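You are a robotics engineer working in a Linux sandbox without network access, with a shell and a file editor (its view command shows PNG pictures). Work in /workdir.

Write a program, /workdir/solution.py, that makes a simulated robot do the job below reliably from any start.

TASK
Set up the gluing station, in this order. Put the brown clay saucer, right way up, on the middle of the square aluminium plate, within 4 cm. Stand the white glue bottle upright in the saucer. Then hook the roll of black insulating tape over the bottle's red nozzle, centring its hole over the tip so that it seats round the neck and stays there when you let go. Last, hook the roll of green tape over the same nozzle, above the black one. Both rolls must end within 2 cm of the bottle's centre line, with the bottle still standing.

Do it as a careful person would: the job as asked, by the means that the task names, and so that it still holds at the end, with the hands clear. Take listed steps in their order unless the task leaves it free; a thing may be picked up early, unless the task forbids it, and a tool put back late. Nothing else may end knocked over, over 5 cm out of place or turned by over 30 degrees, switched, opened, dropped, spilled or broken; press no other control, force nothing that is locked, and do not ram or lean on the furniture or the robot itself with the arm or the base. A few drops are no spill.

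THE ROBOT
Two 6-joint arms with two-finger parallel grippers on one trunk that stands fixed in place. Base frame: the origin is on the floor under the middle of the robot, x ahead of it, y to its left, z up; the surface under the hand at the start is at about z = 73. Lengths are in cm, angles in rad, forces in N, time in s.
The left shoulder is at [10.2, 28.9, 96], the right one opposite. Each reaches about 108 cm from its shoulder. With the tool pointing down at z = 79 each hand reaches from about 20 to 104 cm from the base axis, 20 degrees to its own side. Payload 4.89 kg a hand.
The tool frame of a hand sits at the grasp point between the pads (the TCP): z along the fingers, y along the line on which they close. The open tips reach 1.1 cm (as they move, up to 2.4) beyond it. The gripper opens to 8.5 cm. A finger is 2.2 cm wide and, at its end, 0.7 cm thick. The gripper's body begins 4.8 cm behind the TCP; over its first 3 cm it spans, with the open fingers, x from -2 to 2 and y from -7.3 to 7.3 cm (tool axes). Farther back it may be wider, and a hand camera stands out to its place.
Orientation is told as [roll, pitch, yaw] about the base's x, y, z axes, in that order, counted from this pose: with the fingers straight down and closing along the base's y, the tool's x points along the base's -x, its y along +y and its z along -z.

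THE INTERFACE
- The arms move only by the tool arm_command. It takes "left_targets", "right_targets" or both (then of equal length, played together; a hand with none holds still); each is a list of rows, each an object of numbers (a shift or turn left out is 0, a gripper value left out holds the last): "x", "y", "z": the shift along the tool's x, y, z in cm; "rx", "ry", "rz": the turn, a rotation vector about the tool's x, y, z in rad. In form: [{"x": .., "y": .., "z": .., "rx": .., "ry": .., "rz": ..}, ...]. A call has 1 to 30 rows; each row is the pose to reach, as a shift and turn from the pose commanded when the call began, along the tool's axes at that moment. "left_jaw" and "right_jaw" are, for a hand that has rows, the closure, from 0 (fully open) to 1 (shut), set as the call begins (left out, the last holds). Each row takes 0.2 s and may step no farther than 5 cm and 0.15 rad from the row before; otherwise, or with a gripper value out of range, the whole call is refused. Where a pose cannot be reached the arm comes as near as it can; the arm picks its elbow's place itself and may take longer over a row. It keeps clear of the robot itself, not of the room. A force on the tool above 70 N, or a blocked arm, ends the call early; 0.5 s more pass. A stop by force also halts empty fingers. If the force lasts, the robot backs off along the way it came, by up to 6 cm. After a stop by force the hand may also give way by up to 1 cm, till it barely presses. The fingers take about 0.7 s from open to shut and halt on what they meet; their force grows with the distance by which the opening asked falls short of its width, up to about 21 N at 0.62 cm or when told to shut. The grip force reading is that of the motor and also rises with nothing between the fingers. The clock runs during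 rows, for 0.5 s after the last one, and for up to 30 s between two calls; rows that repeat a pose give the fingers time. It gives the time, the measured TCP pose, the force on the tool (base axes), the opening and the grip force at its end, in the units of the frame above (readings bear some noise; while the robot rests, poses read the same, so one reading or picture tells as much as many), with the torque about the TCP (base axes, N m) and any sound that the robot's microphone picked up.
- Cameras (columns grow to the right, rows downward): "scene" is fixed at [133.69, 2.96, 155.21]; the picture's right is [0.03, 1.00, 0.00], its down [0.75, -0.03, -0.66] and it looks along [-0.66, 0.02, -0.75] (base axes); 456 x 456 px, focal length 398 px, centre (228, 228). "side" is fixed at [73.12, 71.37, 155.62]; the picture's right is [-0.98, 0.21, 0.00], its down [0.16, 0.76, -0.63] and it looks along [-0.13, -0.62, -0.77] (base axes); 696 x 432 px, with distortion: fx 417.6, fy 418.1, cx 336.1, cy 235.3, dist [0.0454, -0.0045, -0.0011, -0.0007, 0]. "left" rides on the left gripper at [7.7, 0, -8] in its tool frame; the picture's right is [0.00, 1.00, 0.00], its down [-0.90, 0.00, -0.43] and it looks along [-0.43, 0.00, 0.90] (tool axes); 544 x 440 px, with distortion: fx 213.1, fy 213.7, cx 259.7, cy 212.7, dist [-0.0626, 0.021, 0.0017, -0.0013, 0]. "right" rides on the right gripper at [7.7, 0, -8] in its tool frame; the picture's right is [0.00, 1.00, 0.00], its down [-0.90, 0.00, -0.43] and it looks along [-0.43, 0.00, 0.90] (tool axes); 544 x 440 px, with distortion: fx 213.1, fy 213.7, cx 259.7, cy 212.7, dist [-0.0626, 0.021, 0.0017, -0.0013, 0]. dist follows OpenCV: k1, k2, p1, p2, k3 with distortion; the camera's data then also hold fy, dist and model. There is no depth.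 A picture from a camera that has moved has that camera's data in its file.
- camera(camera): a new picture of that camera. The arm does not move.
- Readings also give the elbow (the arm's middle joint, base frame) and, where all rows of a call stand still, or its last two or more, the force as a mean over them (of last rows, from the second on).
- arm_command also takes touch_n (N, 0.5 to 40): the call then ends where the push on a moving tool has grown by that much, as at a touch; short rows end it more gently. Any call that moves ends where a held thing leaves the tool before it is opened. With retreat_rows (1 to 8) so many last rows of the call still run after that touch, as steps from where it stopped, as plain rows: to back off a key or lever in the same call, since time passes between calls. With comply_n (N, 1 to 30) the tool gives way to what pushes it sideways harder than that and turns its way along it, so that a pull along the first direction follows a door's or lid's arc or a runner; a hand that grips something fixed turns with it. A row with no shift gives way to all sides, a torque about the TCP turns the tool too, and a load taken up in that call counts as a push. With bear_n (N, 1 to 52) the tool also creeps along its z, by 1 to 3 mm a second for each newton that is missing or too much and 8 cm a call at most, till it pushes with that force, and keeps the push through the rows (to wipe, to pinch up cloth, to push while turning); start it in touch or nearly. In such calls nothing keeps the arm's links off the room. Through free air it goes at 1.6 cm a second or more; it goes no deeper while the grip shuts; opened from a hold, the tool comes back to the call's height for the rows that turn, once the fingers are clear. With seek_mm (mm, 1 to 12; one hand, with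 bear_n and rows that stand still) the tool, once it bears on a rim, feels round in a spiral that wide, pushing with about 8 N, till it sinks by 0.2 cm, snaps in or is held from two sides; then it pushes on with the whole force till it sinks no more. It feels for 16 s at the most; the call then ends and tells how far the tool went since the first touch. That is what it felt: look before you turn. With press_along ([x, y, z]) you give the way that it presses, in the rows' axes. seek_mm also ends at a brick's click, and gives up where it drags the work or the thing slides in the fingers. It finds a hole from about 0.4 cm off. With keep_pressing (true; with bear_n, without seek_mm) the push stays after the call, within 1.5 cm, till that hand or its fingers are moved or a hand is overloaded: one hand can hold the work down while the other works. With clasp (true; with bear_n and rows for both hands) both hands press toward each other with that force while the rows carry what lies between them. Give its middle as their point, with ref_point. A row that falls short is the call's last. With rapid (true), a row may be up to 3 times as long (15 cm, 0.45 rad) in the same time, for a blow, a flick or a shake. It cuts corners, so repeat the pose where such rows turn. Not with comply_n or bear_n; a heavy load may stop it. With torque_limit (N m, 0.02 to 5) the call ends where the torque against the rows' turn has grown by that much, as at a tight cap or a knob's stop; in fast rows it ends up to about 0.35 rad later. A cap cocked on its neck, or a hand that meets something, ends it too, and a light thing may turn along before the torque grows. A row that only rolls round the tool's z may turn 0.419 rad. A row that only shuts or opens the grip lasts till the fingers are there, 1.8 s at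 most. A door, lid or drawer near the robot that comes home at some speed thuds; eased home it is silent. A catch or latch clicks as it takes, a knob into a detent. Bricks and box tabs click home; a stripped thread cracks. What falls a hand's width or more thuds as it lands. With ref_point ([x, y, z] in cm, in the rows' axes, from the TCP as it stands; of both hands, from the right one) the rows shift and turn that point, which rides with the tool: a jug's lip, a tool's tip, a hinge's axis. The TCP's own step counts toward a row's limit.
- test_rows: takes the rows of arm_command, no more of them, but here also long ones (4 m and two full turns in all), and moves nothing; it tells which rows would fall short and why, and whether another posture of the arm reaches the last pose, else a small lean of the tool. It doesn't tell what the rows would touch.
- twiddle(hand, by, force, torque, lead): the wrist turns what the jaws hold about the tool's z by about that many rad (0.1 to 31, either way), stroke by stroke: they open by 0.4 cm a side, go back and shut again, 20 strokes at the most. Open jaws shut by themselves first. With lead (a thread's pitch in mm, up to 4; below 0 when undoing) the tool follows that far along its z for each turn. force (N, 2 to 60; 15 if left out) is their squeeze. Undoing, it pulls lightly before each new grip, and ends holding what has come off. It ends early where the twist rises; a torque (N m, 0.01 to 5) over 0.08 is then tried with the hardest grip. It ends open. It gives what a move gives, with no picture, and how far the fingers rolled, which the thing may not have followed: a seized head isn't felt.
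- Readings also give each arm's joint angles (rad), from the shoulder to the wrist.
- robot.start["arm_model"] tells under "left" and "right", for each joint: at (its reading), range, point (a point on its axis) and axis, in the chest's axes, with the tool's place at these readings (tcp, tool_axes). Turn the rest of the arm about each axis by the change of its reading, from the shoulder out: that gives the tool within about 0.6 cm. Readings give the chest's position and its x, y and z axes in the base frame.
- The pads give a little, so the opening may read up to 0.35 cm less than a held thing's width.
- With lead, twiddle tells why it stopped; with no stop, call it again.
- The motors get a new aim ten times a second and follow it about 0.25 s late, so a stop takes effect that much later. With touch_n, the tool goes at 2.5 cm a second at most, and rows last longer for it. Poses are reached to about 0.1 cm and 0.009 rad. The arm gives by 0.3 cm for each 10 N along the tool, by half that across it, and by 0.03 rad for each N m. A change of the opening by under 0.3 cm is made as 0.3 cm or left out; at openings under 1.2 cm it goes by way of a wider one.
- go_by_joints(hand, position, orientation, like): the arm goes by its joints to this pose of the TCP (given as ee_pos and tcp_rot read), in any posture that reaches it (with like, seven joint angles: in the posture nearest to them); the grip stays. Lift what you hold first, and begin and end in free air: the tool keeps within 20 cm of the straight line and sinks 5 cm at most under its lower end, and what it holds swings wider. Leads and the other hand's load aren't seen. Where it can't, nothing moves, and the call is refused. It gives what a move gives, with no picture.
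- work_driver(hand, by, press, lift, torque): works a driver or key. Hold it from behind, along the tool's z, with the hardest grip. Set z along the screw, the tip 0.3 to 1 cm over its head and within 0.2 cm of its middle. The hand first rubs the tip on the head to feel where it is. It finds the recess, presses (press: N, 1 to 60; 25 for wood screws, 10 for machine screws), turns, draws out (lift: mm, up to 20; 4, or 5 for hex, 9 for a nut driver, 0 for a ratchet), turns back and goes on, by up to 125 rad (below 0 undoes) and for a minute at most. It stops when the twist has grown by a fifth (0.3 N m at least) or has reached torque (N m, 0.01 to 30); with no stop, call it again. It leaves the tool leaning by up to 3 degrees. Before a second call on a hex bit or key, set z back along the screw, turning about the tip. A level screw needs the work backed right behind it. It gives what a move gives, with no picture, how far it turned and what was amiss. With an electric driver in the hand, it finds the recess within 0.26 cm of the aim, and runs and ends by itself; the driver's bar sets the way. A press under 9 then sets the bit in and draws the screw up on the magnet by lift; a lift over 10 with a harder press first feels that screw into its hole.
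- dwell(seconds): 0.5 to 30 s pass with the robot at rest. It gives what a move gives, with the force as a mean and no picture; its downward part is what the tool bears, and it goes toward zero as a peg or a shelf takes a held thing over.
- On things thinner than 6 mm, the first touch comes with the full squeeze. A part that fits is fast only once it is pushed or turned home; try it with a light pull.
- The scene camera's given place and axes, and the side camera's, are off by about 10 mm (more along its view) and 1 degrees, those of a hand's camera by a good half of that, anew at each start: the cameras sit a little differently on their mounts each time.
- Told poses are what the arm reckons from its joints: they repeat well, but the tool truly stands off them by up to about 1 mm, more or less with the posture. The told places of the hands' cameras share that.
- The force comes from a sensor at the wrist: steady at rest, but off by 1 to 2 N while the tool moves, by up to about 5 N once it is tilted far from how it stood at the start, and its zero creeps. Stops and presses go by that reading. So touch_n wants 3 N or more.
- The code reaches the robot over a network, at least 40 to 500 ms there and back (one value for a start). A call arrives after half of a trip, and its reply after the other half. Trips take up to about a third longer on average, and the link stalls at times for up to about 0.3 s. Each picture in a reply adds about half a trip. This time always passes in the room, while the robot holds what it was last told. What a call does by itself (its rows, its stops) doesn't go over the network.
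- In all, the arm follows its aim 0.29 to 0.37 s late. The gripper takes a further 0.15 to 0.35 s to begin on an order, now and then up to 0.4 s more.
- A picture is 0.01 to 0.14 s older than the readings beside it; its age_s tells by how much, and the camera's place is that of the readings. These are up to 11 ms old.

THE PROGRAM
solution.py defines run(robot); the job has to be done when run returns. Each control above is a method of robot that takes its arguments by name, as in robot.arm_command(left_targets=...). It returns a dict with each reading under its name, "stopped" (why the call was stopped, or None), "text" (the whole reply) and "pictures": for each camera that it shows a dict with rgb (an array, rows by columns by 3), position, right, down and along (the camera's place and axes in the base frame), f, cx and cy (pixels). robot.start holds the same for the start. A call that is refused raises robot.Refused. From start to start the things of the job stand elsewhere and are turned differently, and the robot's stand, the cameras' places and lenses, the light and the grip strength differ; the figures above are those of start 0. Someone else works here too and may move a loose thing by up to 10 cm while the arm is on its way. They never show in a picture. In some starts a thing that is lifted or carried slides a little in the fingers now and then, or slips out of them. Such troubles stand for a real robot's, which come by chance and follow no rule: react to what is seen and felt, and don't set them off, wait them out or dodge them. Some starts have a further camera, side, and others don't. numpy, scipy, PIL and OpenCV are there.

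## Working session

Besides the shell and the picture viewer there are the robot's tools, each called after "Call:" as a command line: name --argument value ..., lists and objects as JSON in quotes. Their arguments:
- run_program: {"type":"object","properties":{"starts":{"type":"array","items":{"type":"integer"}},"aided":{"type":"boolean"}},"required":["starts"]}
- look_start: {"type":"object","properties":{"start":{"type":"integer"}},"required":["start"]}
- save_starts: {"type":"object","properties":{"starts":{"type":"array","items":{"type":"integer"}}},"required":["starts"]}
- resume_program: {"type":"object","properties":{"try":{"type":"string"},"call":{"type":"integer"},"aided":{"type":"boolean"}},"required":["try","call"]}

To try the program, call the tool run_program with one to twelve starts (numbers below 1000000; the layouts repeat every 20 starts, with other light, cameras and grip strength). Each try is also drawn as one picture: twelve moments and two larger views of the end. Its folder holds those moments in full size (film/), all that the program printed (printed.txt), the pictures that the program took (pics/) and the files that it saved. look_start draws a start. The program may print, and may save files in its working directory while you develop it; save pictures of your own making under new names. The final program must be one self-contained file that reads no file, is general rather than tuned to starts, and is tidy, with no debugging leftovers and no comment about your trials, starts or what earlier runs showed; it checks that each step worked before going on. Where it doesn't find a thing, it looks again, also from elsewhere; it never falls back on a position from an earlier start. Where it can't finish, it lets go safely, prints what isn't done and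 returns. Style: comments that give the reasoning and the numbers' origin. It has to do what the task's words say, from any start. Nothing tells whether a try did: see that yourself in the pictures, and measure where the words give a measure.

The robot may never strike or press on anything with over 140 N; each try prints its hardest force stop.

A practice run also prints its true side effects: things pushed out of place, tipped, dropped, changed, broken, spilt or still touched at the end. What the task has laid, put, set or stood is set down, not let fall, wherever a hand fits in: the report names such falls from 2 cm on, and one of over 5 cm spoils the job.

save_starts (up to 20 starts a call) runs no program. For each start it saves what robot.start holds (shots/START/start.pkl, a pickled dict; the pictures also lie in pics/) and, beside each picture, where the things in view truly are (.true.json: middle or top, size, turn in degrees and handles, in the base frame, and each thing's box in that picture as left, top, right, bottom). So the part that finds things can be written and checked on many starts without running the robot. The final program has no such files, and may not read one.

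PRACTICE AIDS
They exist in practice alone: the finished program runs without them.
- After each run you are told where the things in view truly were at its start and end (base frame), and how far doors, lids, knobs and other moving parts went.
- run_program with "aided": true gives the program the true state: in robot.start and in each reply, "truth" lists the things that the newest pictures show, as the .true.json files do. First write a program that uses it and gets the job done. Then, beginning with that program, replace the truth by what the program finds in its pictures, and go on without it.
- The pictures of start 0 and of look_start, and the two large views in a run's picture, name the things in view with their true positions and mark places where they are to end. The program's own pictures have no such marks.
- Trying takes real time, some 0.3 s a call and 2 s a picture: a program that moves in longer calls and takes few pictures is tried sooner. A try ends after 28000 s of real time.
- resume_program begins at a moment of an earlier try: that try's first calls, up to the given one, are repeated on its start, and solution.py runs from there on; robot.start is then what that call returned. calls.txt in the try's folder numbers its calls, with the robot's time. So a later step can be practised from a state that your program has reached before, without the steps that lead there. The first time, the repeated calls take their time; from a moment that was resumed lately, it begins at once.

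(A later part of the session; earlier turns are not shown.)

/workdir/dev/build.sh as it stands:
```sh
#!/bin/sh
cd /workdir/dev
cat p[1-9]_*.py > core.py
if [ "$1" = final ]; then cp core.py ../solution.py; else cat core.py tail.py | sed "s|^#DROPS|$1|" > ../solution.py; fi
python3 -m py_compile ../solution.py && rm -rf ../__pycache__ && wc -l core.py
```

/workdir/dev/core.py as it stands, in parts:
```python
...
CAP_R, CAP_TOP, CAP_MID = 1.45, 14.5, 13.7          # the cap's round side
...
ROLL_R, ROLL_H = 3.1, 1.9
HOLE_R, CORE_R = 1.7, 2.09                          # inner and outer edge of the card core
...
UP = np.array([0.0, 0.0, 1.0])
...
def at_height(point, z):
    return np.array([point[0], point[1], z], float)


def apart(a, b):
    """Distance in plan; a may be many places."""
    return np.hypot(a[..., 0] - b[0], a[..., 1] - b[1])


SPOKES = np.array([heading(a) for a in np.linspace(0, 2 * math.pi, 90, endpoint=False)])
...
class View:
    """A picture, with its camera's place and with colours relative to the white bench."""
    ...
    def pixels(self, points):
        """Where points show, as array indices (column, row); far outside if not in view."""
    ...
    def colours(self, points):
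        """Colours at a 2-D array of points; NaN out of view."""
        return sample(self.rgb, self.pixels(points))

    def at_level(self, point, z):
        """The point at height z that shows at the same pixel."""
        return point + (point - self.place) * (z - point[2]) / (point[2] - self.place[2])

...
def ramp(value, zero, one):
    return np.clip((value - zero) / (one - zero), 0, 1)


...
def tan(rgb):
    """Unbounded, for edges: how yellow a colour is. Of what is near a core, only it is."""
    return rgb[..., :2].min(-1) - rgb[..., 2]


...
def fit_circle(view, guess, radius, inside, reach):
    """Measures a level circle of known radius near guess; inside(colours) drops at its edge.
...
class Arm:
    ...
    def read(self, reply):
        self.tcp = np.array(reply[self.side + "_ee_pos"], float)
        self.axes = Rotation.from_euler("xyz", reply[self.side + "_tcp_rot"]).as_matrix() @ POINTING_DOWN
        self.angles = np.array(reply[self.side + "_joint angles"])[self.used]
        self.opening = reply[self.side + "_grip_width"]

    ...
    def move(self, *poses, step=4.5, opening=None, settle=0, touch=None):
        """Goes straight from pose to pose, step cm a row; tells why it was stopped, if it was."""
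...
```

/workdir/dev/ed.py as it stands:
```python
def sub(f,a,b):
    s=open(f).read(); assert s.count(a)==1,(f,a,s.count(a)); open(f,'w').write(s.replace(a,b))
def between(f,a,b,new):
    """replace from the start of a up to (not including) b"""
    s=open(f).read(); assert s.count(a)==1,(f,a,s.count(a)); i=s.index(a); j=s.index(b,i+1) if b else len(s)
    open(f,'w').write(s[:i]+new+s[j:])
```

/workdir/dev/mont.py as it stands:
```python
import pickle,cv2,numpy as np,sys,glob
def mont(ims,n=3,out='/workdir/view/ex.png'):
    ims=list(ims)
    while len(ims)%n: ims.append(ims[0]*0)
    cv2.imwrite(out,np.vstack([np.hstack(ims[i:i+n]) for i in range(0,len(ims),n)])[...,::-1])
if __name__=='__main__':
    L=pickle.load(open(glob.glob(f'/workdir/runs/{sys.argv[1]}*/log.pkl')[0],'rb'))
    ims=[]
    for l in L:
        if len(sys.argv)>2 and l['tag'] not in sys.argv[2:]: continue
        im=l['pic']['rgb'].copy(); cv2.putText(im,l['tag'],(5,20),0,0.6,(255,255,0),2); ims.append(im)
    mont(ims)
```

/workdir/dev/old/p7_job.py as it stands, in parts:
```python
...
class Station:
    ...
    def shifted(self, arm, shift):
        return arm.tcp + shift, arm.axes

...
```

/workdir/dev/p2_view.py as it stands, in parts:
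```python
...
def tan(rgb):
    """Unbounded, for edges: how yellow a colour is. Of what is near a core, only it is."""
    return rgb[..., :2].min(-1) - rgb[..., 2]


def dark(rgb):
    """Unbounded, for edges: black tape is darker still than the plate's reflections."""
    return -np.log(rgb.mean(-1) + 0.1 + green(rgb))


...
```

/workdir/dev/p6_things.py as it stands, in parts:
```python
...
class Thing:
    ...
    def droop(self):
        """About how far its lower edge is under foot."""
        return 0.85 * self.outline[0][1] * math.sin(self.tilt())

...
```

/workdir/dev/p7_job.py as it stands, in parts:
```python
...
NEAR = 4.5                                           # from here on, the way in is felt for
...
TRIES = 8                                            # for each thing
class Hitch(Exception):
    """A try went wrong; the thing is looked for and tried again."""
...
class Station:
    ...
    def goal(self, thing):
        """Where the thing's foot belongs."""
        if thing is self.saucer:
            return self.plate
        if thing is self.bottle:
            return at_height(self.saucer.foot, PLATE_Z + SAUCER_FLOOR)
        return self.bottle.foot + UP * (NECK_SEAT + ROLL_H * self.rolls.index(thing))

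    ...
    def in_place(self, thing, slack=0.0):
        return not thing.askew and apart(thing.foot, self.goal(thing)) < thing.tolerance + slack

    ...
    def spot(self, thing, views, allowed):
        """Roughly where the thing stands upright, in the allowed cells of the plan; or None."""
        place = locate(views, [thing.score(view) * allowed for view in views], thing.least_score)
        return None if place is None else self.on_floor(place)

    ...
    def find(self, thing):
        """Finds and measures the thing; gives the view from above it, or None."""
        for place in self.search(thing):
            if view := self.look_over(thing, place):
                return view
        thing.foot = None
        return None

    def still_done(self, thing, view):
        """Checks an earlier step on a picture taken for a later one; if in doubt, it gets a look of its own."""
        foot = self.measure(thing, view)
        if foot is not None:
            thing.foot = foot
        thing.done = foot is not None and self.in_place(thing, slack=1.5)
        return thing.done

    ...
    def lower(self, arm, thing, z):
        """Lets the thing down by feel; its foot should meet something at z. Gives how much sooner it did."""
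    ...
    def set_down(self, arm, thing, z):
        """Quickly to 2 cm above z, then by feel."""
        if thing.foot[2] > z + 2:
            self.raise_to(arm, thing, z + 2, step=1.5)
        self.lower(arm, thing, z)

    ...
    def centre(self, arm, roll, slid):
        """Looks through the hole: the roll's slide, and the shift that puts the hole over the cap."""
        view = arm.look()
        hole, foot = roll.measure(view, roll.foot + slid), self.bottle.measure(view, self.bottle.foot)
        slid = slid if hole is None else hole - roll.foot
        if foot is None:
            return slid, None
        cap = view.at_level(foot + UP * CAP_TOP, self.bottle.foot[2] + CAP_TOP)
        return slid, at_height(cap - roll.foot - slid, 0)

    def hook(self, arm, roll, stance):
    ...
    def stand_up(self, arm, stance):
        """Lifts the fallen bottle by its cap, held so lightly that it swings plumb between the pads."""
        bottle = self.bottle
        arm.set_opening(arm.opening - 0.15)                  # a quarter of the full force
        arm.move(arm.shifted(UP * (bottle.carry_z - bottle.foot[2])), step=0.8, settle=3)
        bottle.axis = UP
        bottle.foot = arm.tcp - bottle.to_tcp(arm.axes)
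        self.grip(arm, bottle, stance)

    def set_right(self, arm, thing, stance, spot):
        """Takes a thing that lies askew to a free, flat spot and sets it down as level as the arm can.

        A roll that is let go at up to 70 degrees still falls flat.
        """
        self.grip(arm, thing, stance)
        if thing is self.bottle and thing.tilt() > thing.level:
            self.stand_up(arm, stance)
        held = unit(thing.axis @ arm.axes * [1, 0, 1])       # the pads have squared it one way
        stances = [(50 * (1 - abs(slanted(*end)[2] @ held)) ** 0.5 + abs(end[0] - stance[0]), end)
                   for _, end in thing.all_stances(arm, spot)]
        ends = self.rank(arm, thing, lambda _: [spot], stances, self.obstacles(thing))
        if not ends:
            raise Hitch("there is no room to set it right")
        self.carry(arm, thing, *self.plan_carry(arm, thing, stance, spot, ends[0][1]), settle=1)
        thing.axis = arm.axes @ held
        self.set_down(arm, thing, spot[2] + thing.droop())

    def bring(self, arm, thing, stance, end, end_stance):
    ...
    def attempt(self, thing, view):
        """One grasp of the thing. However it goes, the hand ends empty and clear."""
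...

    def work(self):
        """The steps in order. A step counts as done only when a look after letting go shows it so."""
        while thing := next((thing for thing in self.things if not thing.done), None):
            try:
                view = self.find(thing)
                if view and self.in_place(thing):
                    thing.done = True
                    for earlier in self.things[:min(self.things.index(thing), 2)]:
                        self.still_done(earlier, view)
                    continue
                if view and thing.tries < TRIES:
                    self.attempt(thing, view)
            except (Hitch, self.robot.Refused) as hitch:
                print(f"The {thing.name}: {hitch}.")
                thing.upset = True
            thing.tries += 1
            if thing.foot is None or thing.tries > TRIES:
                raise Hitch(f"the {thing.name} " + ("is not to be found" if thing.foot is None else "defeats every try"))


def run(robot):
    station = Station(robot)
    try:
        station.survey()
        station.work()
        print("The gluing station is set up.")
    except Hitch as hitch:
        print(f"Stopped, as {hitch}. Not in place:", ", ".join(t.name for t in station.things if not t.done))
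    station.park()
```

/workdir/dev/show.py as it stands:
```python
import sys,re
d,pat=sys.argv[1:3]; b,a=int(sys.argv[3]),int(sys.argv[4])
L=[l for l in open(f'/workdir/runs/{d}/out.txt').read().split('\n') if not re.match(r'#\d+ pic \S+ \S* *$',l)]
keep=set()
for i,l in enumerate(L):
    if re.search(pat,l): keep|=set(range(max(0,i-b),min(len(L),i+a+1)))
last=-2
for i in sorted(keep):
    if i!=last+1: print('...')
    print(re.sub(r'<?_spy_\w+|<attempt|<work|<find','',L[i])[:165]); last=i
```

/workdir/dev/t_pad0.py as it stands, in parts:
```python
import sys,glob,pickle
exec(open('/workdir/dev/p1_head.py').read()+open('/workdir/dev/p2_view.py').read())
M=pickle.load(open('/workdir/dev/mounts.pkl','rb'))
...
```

```bash
cd /workdir/dev; for s in 46 55 43; do echo == $s; python3 show.py 014_start$s "^The " 7 0 | grep -v "let_go\|watch\|^\.\.\." | cut -c1-150 | sed 's/stopped in row/row/; s/ (left hand)//; s/ (right hand)//'; done | head -120
```

```text
== 46
#41 t90.1 l set_opening<grip<bring n5 [58.69, 38.02, 88.0] w2.96 Fz0.9  
FORCED ('glu', 'way') 15 / 28 [67.32, 21.61, 90.93]
#45 t100.5 l bring n28 [67.32, 21.61, 90.93] w4.28 Fz-1.0 the held thing left the tool (fo glu(72.2, 24.2, 75.1)t90
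The glue bottle: it slipped out of the fingers.
#68 t154.1 l set_opening<grip<set_right n5 [77.41, 24.1, 76.15] w3.08 Fz0.8  
#69 t156.1 l set_opening<stand_up<set_right n5 [77.41, 24.1, 76.15] w3.08 Fz0.6  
#70 t159.0 l stand_up<set_right n22 [77.4, 24.12, 83.59] w2.96 Fz-1.4 row 10: t glu(72.9, 23.8, 78.9)t61
#71 t161.4 l set_opening<grip<stand_up n5 [77.41, 24.12, 83.62] w2.0 Fz-0.6  glu(73.6, 23.5, 75.1)t90
The glue bottle: the grasp did not take.
#87 t204.2 l set_opening<stand_up<set_right n5 [78.85, 23.63, 76.22] w3.0 Fz1.0  
#88 t206.8 l stand_up<set_right n21 [78.78, 23.62, 83.2] w2.92 Fz-1.3 row 9: th glu(74.1, 23.2, 79.1)t59
#89 t209.3 l set_opening<grip<stand_up n5 [78.81, 23.63, 83.19] w2.92 Fz-0.2  
#90 t211.7 l set_right n21 [78.74, 23.64, 89.97] w1.93 Fz-0.1 row 6: th glu(76.4, 23.8, 75.1)t90
The glue bottle: it slipped out of the fingers.
#127 t318.7 r set_opening<stand_up<set_right n5 [79.33, 4.42, 77.54] w2.96 Fz-0.3  
#128 t322.9 r stand_up<set_right n20 [79.38, 4.45, 90.39] w2.92 Fz-3.1 row 18:  glu(79.4, 4.5, 83.8)t6
#129 t326.4 r set_opening<grip<stand_up n5 [79.34, 4.47, 90.43] w2.92 Fz-0.3  glu(79.3, 4.5, 83.8)t4
#130 t329.8 r set_right n23 [72.13, 3.64, 91.97] w1.93 Fz0.1 row 9: t glu(76.9, 4.2, 83.0)t0
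The glue bottle: it slipped out of the fingers.
#172 t416.1 l come_in n8 [76.43, 40.88, 75.4] w8.48 Fz-0.7  
#174 t419.4 l set_opening<grip<bring n5 [76.42, 40.89, 75.43] w6.08 Fz-0.8  
#175 t422.5 l bring n22 [76.27, 28.31, 78.23] w4.96 Fz-0.6 row 10: t ins(76.3, 34.4, 73.9)t0
The black roll: it slipped out of the fingers.
#195 t462.4 l come_in n8 [75.95, 34.61, 75.43] w8.53 Fz0.9  
#197 t465.6 l set_opening<grip<bring n5 [75.95, 34.61, 75.44] w6.16 Fz1.1  
#198 t468.9 l bring n18 [76.03, 15.97, 78.36] w5.24 Fz0.2 row 12: t ins(76.5, 22.7, 73.9)t0
The black roll: it slipped out of the fingers.
#220 t510.9 l set_opening<grip<bring n5 [76.18, 22.95, 75.45] w6.04 Fz1.1  
#221 t514.8 l bring n14 [76.04, 4.77, 78.2] w6.04 Fz-0.5  ins(76.3, 4.5, 76.3)t1
FORCED ('bla', 'hook') 9 / 13 [83.88, -4.8, 96.96]
#225 t521.3 l hook<bring n13 [83.88, -4.8, 96.96] w7.52 Fz-0.2 the held thing left the tool (fo ins(14.1, 130.4, 1.9)t163 ins(83.0, -37.3, 73.9)t0
The black roll: it slipped out of the fingers.
== 55
#44 t92.4 l set_opening<grip<bring n5 [66.3, 28.32, 88.04] w2.95 Fz-3.4  
FORCED ('glu', 'way') 7 / 22 [70.41, 23.96, 90.81]
#48 t101.4 l bring n22 [70.41, 23.96, 90.81] w4.27 Fz-2.7 the held thing left the tool (fo glu(68.2, 23.0, 81.6)t26
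The glue bottle: it slipped out of the fingers.
#110 t239.7 l come_in n8 [65.55, 46.73, 75.43] w8.52 Fz-2.3  
#112 t243.0 l set_opening<grip<bring n5 [65.55, 46.75, 75.38] w6.17 Fz-2.5  
#113 t247.4 l bring n24 [79.4, 20.44, 78.29] w5.21 Fz-3.6 row 17: t ins(76.4, 26.9, 73.9)t0
The black roll: it slipped out of the fingers.
#135 t291.4 l set_opening<grip<bring n5 [75.99, 27.1, 75.5] w6.0 Fz-3.4  
#136 t295.8 l bring n16 [85.66, 8.55, 78.28] w6.0 Fz-3.9  ins(86.0, 8.2, 76.8)t0
FORCED ('bla', 'hook') 10 / 13 [94.11, -0.18, 96.6]
#140 t302.8 l hook<bring n13 [94.11, -0.18, 96.6] w7.49 Fz-3.7 the held thing left the tool (fo ins(85.3, 0.6, 76.6)t151
The black roll: it slipped out of the fingers.
#160 t351.2 l come_in n5 [84.38, 0.7, 82.69] w8.47 Fz-0.4  
#161 t354.3 l come_in n8 [84.38, 0.73, 78.21] w8.47 Fz-0.5  
#162 t357.0 l set_opening<grip<set_right n5 [84.38, 0.73, 78.24] w6.29 Fz0.4  
#163 t360.0 l set_right n14 [79.74, 3.09, 80.51] w5.21 Fz-0.9 row 7: th ins(83.6, 0.6, 75.2)t180 ins(76.9, -29.6, 73.9)t0
The black roll: it slipped out of the fingers.
#216 t487.2 r set_opening<grip<bring n5 [76.48, -29.92, 75.44] w6.17 Fz1.3  
#217 t492.0 r bring n18 [85.53, -9.69, 78.27] w6.17 Fz0.9  ins(85.9, -9.2, 76.8)t0
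FORCED ('gre', 'hook') 6 / 13 [90.66, -4.58, 96.66]
#221 t498.2 r hook<bring n13 [90.66, -4.58, 96.66] w7.56 Fz0.8 the held thing left the tool (fo ins(84.3, -10.0, 75.2)t0
The green roll: it slipped out of the fingers.
#241 t535.3 r come_in n8 [84.07, -10.56, 76.71] w8.52 Fz1.5  
#243 t538.6 r set_opening<grip<bring n5 [84.06, -10.56, 76.72] w6.05 Fz1.6  
#244 t540.6 r bring n8 [84.96, -10.0, 78.35] w4.92 Fz0.8 row 6: t ins(84.4, -9.8, 75.2)t0
The green roll: it slipped out of the fingers.
#275 t601.8 r travel<go_above<look_over n5 [94.68, -0.57, 98.25] w8.47 Fz0.8  
    still saucer [94.26 -0.44 74.3 ]
    still glue bottle [94.61 -0.56 74.8 ]
The gluing station is set up.
== 43
#46 t82.8 l set_opening<grip<bring n5 [84.09, 35.72, 88.05] w2.92 Fz1.8  
FORCED ('glu', 'way') 15 / 20 [84.07, 32.32, 90.81]
#50 t90.3 l bring n20 [84.07, 32.32, 90.81] w4.28 Fz3.8 the held thing left the tool (fo glu(85.5, 35.5, 81.8)t5
The glue bottle: it slipped out of the fingers.
#64 t114.4 l travel<inspect n6 [91.95, 43.76, 98.35] w8.51 Fz0.5  
#66 t117.0 l travel<inspect n8 [77.81, 45.05, 98.27] w8.51 Fz0.8  
#68 t120.3 l travel<inspect n12 [92.18, 61.71, 98.23] w8.51 Fz3.0  
    inspect glue bottle (array([99.52, 40.9 , 75.1 ]), array([ 0.93,  0.36, -0.03]), 91)
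    choose left [-161.  -15.  -43.   44.] bearing -1
#70 t125.0 l travel<come_in n19 [93.82, 55.96, 98.24] w8.51 Fz2.6  
The glue bottle: the hand does not get there.
#73 t130.7 l travel<inspect n6 [92.08, 43.71, 98.31] w8.51 Fz1.2  
#75 t133.3 l travel<inspect n8 [77.85, 44.92, 98.25] w8.51 Fz0.6  
#77 t136.7 l travel<inspect n12 [92.26, 61.63, 98.28] w8.51 Fz2.4  
    inspect glue bottle (array([99.51, 40.88, 75.02]), array([ 0.94,  0.35, -0.01]), 91)
    choose left [-161.  -15.  -43.   44.] bearing -1
#79 t142.1 l travel<come_in n19 [93.85, 55.9, 98.24] w8.51 Fz1.9  
The glue bottle: the hand does not get there.
#113 t233.7 r set_opening<stand_up<set_right n5 [85.45, 15.51, 78.79] w3.04 Fz2.0  
#114 t234.8 r stand_up<set_right n18 [85.41, 15.5, 80.91] w2.92 Fz-0.2 row 3: t glu(81.8, 13.8, 77.8)t70
#115 t237.0 r set_opening<grip<stand_up n5 [85.43, 15.5, 80.9] w2.92 Fz1.2  
#116 t239.1 r set_right n26 [85.36, 15.51, 87.16] w2.05 Fz1.4 row 5: t glu(81.2, 14.5, 76.6)t79
The glue bottle: it slipped out of the fingers.
#130 t274.6 r set_opening<grip<set_right n5 [84.74, 15.87, 78.57] w3.36 Fz2.0  
#131 t276.4 r set_opening<stand_up<set_right n5 [84.74, 15.86, 78.55] w3.31 Fz2.5  glu(81.1, 14.3, 76.6)t80
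#132 t277.6 r stand_up<set_right n18 [84.72, 15.84, 80.78] w2.48 Fz-0.1 row 4: t glu(81.1, 14.3, 76.8)t78
#133 t279.7 r set_opening<grip<stand_up n5 [84.74, 15.85, 80.78] w2.0 Fz2.3  glu(81.0, 14.6, 76.5)t80
The glue bottle: the grasp did not take.
#189 t393.5 l set_opening<grip<bring n5 [77.29, 44.9, 75.47] w6.12 Fz0.6  
#190 t398.3 l bring n20 [83.97, 14.2, 78.36] w6.12 Fz1.3  ins(84.3, 13.9, 76.9)t1
FORCED ('bla', 'hook') 9 / 13 [93.06, 5.78, 96.53]
#194 t403.8 l hook<bring n13 [93.06, 5.78, 96.53] w7.47 Fz2.1 the held thing left the tool (fo ins(49.8, 144.7, 2.5)t28
The black roll: it slipped out of the fingers.
```

```bash
cd /workdir/dev; python3 show.py 014_start41 "FORCED..'bla" 0 50 | cut -c1-150 | grep -v "travel<inspect"
```

```text
...
FORCED ('bla', 'hook') 9 / 13 [93.97, 0.27, 96.66]
#92 t188.5 l hook<bring n13 [93.97, 0.27, 96.66] w7.48 Fz0.7 the held thing left the tool (fo ins(90.6, 3.5, 77.5)t40
#93 t190.5 l set_opening<let_go n5 [93.97, 0.28, 96.66] w7.48 Fz0.3  
#94 t192.8 l set_opening<let_go n5 [93.97, 0.28, 96.66] w8.48 Fz0.5  
#95 t194.3 l let_go n2 [94.01, 0.28, 98.24] w8.48 Fz0.5  
The black roll: it slipped out of the fingers.
#96 t196.4 l travel<go_above<look_over n5 [94.32, -0.11, 98.28] w8.48 Fz0.4  
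#98 t198.5 dwell 
    watch black roll None
    inspect black roll None
#106 t217.5 l stand_at<park<look_around n13 [60.04, 46.09, 105.96] w8.48 Fz-0.2  
#107 t220.7 l stand_at<look_around<search n10 [80.04, 22.02, 103.89] w8.48 Fz0.3  
#109 t224.3 l stand_at<look_around<search n10 [60.06, 46.02, 106.07] w8.48 Fz-0.8  
#110 t227.4 r stand_at<look_around<search n10 [79.99, -21.95, 103.98] w8.52 Fz0.7  
#112 t231.0 r stand_at<look_around<search n10 [60.03, -46.04, 106.01] w8.52 Fz0.6  
#115 t239.5 l travel<go_above<look_over n15 [106.48, 38.4, 98.24] w8.48 Fz-0.1  
    watch black roll None
    inspect black roll None
#122 t255.7 l travel<go_above<look_over n13 [91.08, 3.69, 98.26] w8.48 Fz-0.1  
    watch black roll None
    inspect black roll (array([90.02,  4.09, 76.49]), array([-0.67,  0.7 , -0.24]), 104)
    choose left [-44.  60. -45.  44.] bearing -24
#130 t275.4 l travel<come_in n13 [89.39, 4.74, 88.22] w8.48 Fz0.2  
#131 t279.1 l come_in n4 [89.36, 4.75, 82.3] w8.48 Fz-0.6  
#132 t282.1 l come_in n8 [89.37, 4.75, 77.77] w8.48 Fz-0.8  
#133 t284.7 l set_opening<grip<set_right n5 [89.36, 4.77, 77.93] w6.0 Fz3.4  cla(94.7, -0.4, 75.5)t0 glu(94.7, -0.5, 83.5)t0 ins(91.1, 3.1, 77.5)t39
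#134 t293.3 l set_right n30 [82.8, 7.72, 84.05] w6.0 Fz-1.3  ins(82.8, 7.8, 81.6)t117 ins(94.1, -42.0, 73.9)t0
#135 t295.4 l set_right n5 [84.7, 9.02, 83.98] w6.0 Fz-0.8  ins(85.2, 9.0, 81.5)t129
#136 t297.2 l raise_to<set_down n4 [84.69, 9.0, 79.62] w6.0 Fz14.5  ins(85.2, 8.9, 77.2)t130
#137 t298.8 l raise_to<lower n26 [84.62, 9.0, 79.61] w6.0 Fz1.3 stopped in row 3 (left hand): th ins(85.1, 8.9, 77.2)t132
#138 t299.9 l raise_to<lower n1 [84.62, 8.99, 79.99] w6.0 Fz-0.3  ins(85.1, 8.9, 77.6)t132 ins(94.1, -42.0, 73.9)t0
#139 t301.9 l raise_to<lower n28 [84.65, 9.01, 79.61] w6.0 Fz0.6 stopped in row 6 (left hand): th 
#140 t303.1 l raise_to<lower n1 [84.64, 9.03, 80.08] w6.0 Fz-0.2  
#141 t305.6 l set_opening<let_go n5 [84.64, 9.03, 80.09] w7.48 Fz0.2  ins(83.1, 9.0, 75.2)t180
#142 t307.9 l set_opening<let_go n5 [84.64, 9.03, 80.09] w8.48 Fz-0.2  
#143 t309.7 l let_go n4 [84.69, 8.98, 84.54] w8.48 Fz-0.7  
#144 t316.1 l travel<go_above<look_over n27 [86.0, 8.76, 98.36] w8.48 Fz0.0  
#146 t318.3 dwell 
    watch black roll [83.17  8.78 74.3 ]
#148 t320.9 l travel<go_above<look_over n5 [83.13, 8.82, 98.25] w8.48 Fz0.5  
    watch black roll None
```

```bash
cd /workdir/dev; python3 show.py 014_start41 "^#148 " 0 120 | cut -c1-130 | grep -v "travel<inspect\|let_go\|raise_to" | head -70
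```

```text
...
#148 t320.9 l travel<go_above<look_over n5 [83.13, 8.82, 98.25] w8.48 Fz0.5  
    watch black roll None
    inspect black roll (array([83.17,  8.94, 75.59]), array([-0.08,  0.05,  1.  ]), 5)
    choose left [-43.  45. -45.  44.] bearing -23
#156 t341.3 l travel<come_in n13 [82.68, 9.35, 87.53] w8.48 Fz0.0  
#157 t344.9 l come_in n4 [82.76, 9.29, 81.54] w8.48 Fz0.2  
#158 t347.9 l come_in n8 [82.76, 9.34, 77.1] w8.48 Fz0.1  
#159 t350.4 l set_opening<grip<set_right n5 [82.77, 9.34, 77.11] w6.2 Fz0.2  
#160 t353.6 l set_right n8 [85.49, 9.07, 78.78] w6.2 Fz-0.2  ins(85.9, 8.8, 76.9)t180
#165 t366.7 l travel<go_above<look_over n8 [85.87, 8.7, 98.22] w8.52 Fz-0.8  
    watch black roll [85.96  8.55 74.3 ]
    choose left [-43.  44. -45.  44.] bearing -23
#167 t369.9 l travel<come_in n7 [85.59, 8.93, 87.24] w8.52 Fz0.1  
    watch black roll [85.98  8.59 74.3 ]
#169 t372.6 l come_in n5 [85.58, 8.94, 81.24] w8.52 Fz0.3  
    watch black roll [85.91  8.63 74.3 ]
#171 t376.2 l come_in n8 [85.58, 8.95, 76.73] w8.52 Fz0.9  
    watch black roll [85.92  8.65 74.3 ]
#173 t379.3 l set_opening<grip<bring n5 [85.58, 8.95, 76.75] w6.2 Fz1.0  
#174 t382.0 l bring n8 [85.44, 9.08, 78.3] w6.2 Fz-0.5  ins(85.7, 8.8, 76.8)t180 ins(94.1, -42.0, 73.9)t0
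#176 t386.3 l hook<bring n13 [94.06, 0.37, 96.59] w6.2 Fz-0.1  ins(94.3, 0.1, 95.1)t180
    centre slid [-0.05  0.02 -0.09] shift [ 0.46 -0.71  0.  ]
#178 t388.9 l hook<bring n5 [94.55, -0.34, 93.42] w6.2 Fz-0.1  ins(94.8, -0.6, 91.9)t180
    centre slid [-0.02  0.01 -0.07] shift [-0.09  0.05  0.  ]
#180 t390.8 l hook<bring n1 [94.49, -0.28, 93.4] w6.2 Fz0.0  
#185 t406.0 l travel<go_above<look_over n6 [94.86, -0.63, 98.3] w8.52 Fz0.1  
    watch black roll [94.84 -0.69 86.85]
    choose left [-56.  44. -45.  44.] bearing -26
#187 t409.0 l travel<come_in n6 [94.53, -0.25, 99.77] w8.52 Fz0.6  
    watch black roll [94.81 -0.74 86.85]
#189 t411.5 l come_in n4 [94.57, -0.33, 93.78] w8.52 Fz0.7  
    watch black roll [94.8  -0.7  86.85]
#191 t415.2 l come_in n8 [94.47, -0.28, 89.27] w8.52 Fz0.4  
    watch black roll [94.82 -0.66 86.85]
#193 t418.3 l set_opening<grip<bring n5 [94.48, -0.25, 89.3] w6.0 Fz0.7  
#194 t422.3 l bring n13 [85.43, 9.06, 96.23] w6.0 Fz-0.8  ins(85.7, 8.8, 94.7)t179
#196 t425.3 l hook<bring n7 [94.01, 0.39, 96.56] w6.0 Fz-0.3  ins(94.3, 0.1, 95.1)t179
    centre slid [ 0.02 -0.06 -0.04] shift [ 0.42 -0.69  0.  ]
#198 t428.0 l hook<bring n5 [94.48, -0.32, 93.39] w6.0 Fz0.6  ins(94.8, -0.6, 91.9)t179
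    centre slid [ 0.02 -0.05 -0.05] shift [-0.09  0.07  0.  ]
#200 t429.8 l hook<bring n1 [94.44, -0.24, 93.44] w6.0 Fz0.4  
#205 t444.9 l travel<go_above<look_over n6 [94.71, -0.55, 98.33] w8.52 Fz0.6  
    watch black roll [94.82 -0.73 86.85]
    choose left [-56.  44. -45.  44.] bearing -26
#207 t448.1 l travel<come_in n6 [94.58, -0.34, 99.78] w8.52 Fz0.0  
    watch black roll [94.77 -0.72 86.85]
#209 t450.7 l come_in n5 [94.49, -0.32, 93.72] w8.48 Fz0.3  
    watch black roll [94.77 -0.71 86.85]
#211 t454.4 l come_in n8 [94.46, -0.28, 89.33] w8.52 Fz0.3  
    watch black roll [94.78 -0.68 86.85]
#213 t457.8 l set_opening<grip<bring n5 [94.46, -0.26, 89.36] w6.16 Fz0.9  ins(94.7, -0.6, 87.8)t178
#214 t461.6 l bring n13 [85.4, 8.98, 96.18] w6.16 Fz-0.3  ins(85.7, 8.7, 94.7)t178
#216 t464.8 l hook<bring n7 [94.15, 0.43, 96.67] w6.16 Fz0.2  ins(94.4, 0.2, 95.1)t177
    centre slid [-0.   -0.03 -0.13] shift [ 0.3  -0.75  0.  ]
#218 t467.4 l hook<bring n5 [94.45, -0.29, 93.43] w6.16 Fz0.1  ins(94.7, -0.6, 91.9)t177 ins(94.1, -42.0, 73.9)t0
    centre slid [ 0.01 -0.09 -0.12] shift [-0.03  0.04  0.  ]
#220 t469.2 l hook<bring n1 [94.45, -0.29, 93.43] w6.16 Fz-0.1  
#225 t484.7 l travel<go_above<look_over n6 [94.77, -0.69, 98.37] w8.52 Fz0.0  
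    watch black roll [94.78 -0.71 86.85]
    choose left [-66.  44. -45.  44.] bearing -26
#227 t488.0 l travel<come_in n7 [94.58, -0.17, 99.75] w8.52 Fz1.0  
    watch black roll [94.77 -0.76 86.85]
#229 t490.4 l come_in n4 [94.56, -0.34, 93.76] w8.52 Fz0.1  
    watch black roll [94.75 -0.72 86.85]
#231 t494.0 l come_in n8 [94.55, -0.21, 89.33] w8.52 Fz0.7  
    watch black roll [94.78 -0.71 86.85]
#233 t497.3 l set_opening<grip<bring n5 [94.55, -0.19, 89.34] w6.0 Fz0.5  
#234 t501.1 l bring n13 [85.52, 9.09, 96.14] w6.0 Fz-0.2  ins(85.8, 8.8, 94.6)t179
#236 t504.1 l hook<bring n7 [94.1, 0.39, 96.65] w6.0 Fz-0.3  ins(94.4, 0.1, 95.1)t179 ins(94.1, -42.0, 73.9)t0
```

```bash
cd /workdir/dev; cat > t_one.py <<'EOF'
import sys,glob,pickle,time
exec(open('/workdir/dev/core.py').read())
from mont import mont
np.set_printoptions(precision=2,suppress=True,linewidth=200)
D=pickle.load(open(f'/workdir/runs/{sys.argv[1]}/log.pkl','rb')); g=np.array(eval(sys.argv[2]),float); ims=[]
for l in D['log']:
    if l['n'] in map(int,sys.argv[3:]):
        v=View(l['pic'],D['mounts'][l['cam']])
        rough,s0=fit_circle(v,g,CORE_R,tan,1.0); c,s=fit_circle(v,rough,CORE_R,lambda rgb: np.minimum(rgb[..., 0], 0.8) + tan(rgb), 0.3)
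        print(l['n'],rough,s0,c,s,[np.nan_to_num(f(v.colours(c + SPOKES[None] * (CORE_R + ROLL_R) / 2))).mean() for f in (black,green)])
        j,i=v.pixels(g).round().astype(int); ims.append(cv2.resize(l['pic']['rgb'][i-50:i+50,j-50:j+50],(400,400),interpolation=cv2.INTER_CUBIC))
mont(ims,len(ims))
EOF
python3 t_one.py 014_start41 "(83.17,8.78,76.2)" 145 147 149
```

```text
145 [83.33  8.81 77.71] 0.5 [83.16  8.78 75.96] 1.0 [np.float32(1.0), np.float32(0.0)]
147 [83.32  8.81 77.71] 0.5111111111111111 [83.16  8.78 75.96] 1.0 [np.float32(0.999785), np.float32(0.0)]
149 [83.04  9.05 87.09] 0.7666666666666667 [83.04  9.05 87.09] 0.0 [np.float32(0.08836053), np.float32(0.0)]
```

View /workdir/view/ex.png

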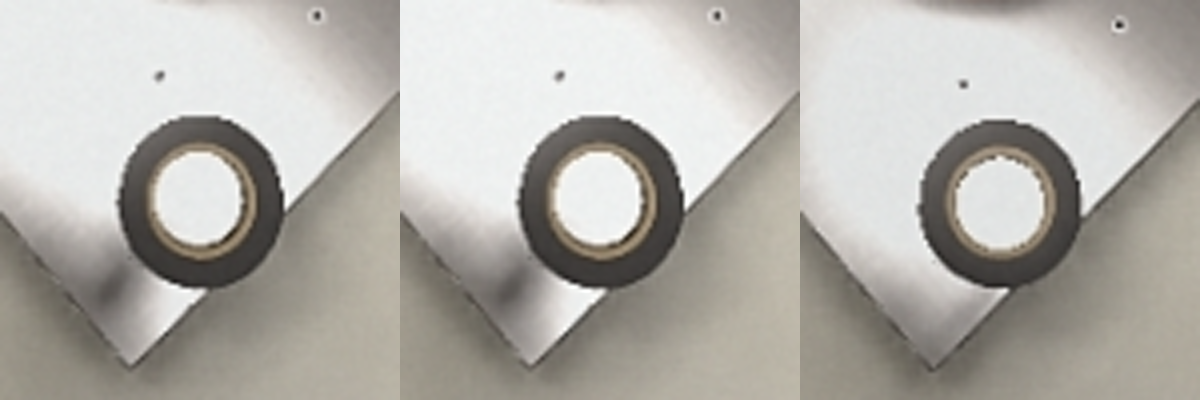

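```bash
cd /workdir/dev; cat > t_roll.py <<'EOF'
import sys,glob,pickle,time
exec(open('/workdir/dev/core.py').read())
np.set_printoptions(precision=2,suppress=True,linewidth=200)
rng=np.random.default_rng(0)
fine=lambda rgb: np.minimum(rgb[..., 0], 0.8) + tan(rgb)
pos=lambda rgb: np.maximum(tan(rgb),0)
cardy=lambda rgb: np.maximum(tan(rgb),0)*ramp(rgb.mean(-1),1.1,0.9)
V={'now':(tan,1.0,fine),'pos':(pos,1.0,fine),'cardy':(cardy,1.0,fine),'pos.8':(pos,0.8,fine),'pospos':(pos,1.0,lambda rgb: np.minimum(rgb[..., 0], 0.8) + pos(rgb))}
R={k:[] for k in V}; bad={k:[] for k in V}
for d in sorted(sum((glob.glob(f'/workdir/runs/{a}*') for a in sys.argv[1:]),[])):
    D=pickle.load(open(d+'/log.pkl','rb'))
    for l in D['log']:
        if l['cam'] not in ('left','right') or 'inspect' in l['who']: continue
        v=None
        for t in l['truth'] or []:
            c=np.array(t.get('centre',[0,0,0]))
            if t['name']=='insulating tape' and (t['tilt']<4 or t['tilt']>176) and apart(c,l['pic']['position'])<5:
                if any(u is not t and u['name']==t['name'] and apart(c,u['centre'])<4 and u['centre'][2]>c[2] for u in l['truth']): continue
                v=v or View(l['pic'],D['mounts'][l['cam']]); top=c+UP*.95; g=top+np.r_[rng.uniform(-.5,.5,2),0]
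                for k,(f,reach,f2) in V.items():
                    r,_=fit_circle(v,g,CORE_R,f,reach); m,s=fit_circle(v,r,CORE_R,f2,.3)
                    e=apart(v.at_level(m,top[2]),top); ok=s>.65 and e<.6 and abs(m[2]-top[2])<.3+np.sum((top-v.place)**2)/900
                    R[k].append((ok,e,s))
                    if not ok: bad[k].append(f"{d[-11:-8]}_{d[-2:]}#{l['n']}")
for k in V:
    r=np.array(R[k],float); print(k,len(r),int((r[:,0]==0).sum()),np.median(r[:,1]).round(3),bad[k][:14])
EOF
python3 t_roll.py 008 009 010 013 014
```

```text
now 535 2 0.113 ['010_40#159', '014_41#149']
pos 535 0 0.113 []
cardy 535 0 0.113 []
pos.8 535 0 0.113 []
pospos 535 0 0.113 []
```

```bash
cd /workdir/dev; cat > /tmp/e4.py <<'EOF'
import sys; sys.path.insert(0,'/workdir/dev')
from ed import *
P7='/workdir/dev/p7_job.py'; P6='/workdir/dev/p6_things.py'; P2='/workdir/dev/p2_view.py'
sub(P2,'''    """Unbounded, for edges: how yellow a colour is. Of what is near a core, only it is."""
    return rgb[..., :2].min(-1) - rgb[..., 2]''','''    """For edges: how yellow a colour is. Of what is near a core, only the core is."""
    return np.maximum(rgb[..., :2].min(-1) - rgb[..., 2], 0)''')
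sub(P2,'"""Unbounded, for edges: black','"""For edges: black')
sub(P7,'''        cap = view.at_level(foot + UP * CAP_TOP, self.bottle.foot[2] + CAP_TOP)
        return slid, at_height(cap - roll.foot - slid, 0)
''','''        z = self.bottle.foot[2]
        self.bottle.foot = at_height(view.at_level(foot + UP * CAP_TOP, z + CAP_TOP), z)
        return slid, at_height(self.bottle.foot - roll.foot - slid, 0)
''')
sub(P7,'''        arm.move(arm.shifted(UP * (bottle.carry_z - bottle.foot[2])), step=0.8, settle=3)
''','''        hanging = arm.shifted(UP * (bottle.carry_z - bottle.foot[2]))
        for _ in range(4):                                   # the robot may take the swing for a loss
            if not arm.move(hanging, step=0.8, settle=3):
                break
''')
sub(P7,'''        thing.axis = arm.axes @ held
        self.set_down(arm, thing, spot[2] + thing.droop())
''','''        self.lower(arm, thing, spot[2])
''')
between(P7,"    def work(self):","def run(robot):",'''    def check(self, thing, view):
        """Whether it is in place. The view also shows the saucer and the cap, which it may have shifted."""
        if not thing.askew and apart(thing.foot, self.goal(thing)) < NEAR:
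            for beneath in self.things[:min(self.things.index(thing), 2)]:
                self.still_done(beneath, view)
        thing.done = self.in_place(thing)

    def next_thing(self):
        return next((thing for thing in self.things if not thing.done), None)

    def work(self):
        """The steps in order. A step counts as done only when a look after letting go shows it so."""
        while thing := self.next_thing():
            view = self.find(thing)
            if view is None:
                raise Hitch(f"the {thing.name} is not to be found")
            self.check(thing, view)
            if thing.done:
                continue
            thing.tries += 1
            if thing.tries > TRIES:
                raise Hitch(f"the {thing.name} defeats every try")
            try:
                if thing is self.next_thing():
                    self.attempt(thing, view)
            except (Hitch, self.robot.Refused) as hitch:
                print(f"The {thing.name}: {hitch}.")
                thing.upset = True


''')
sub(P7,"    except Hitch as hitch:\n        print(f\"Stopped","    except (Hitch, robot.Refused) as hitch:\n        print(f\"Stopped")
EOF
python3 /tmp/e4.py; ./build.sh ""
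```

```text
1402 core.py
```

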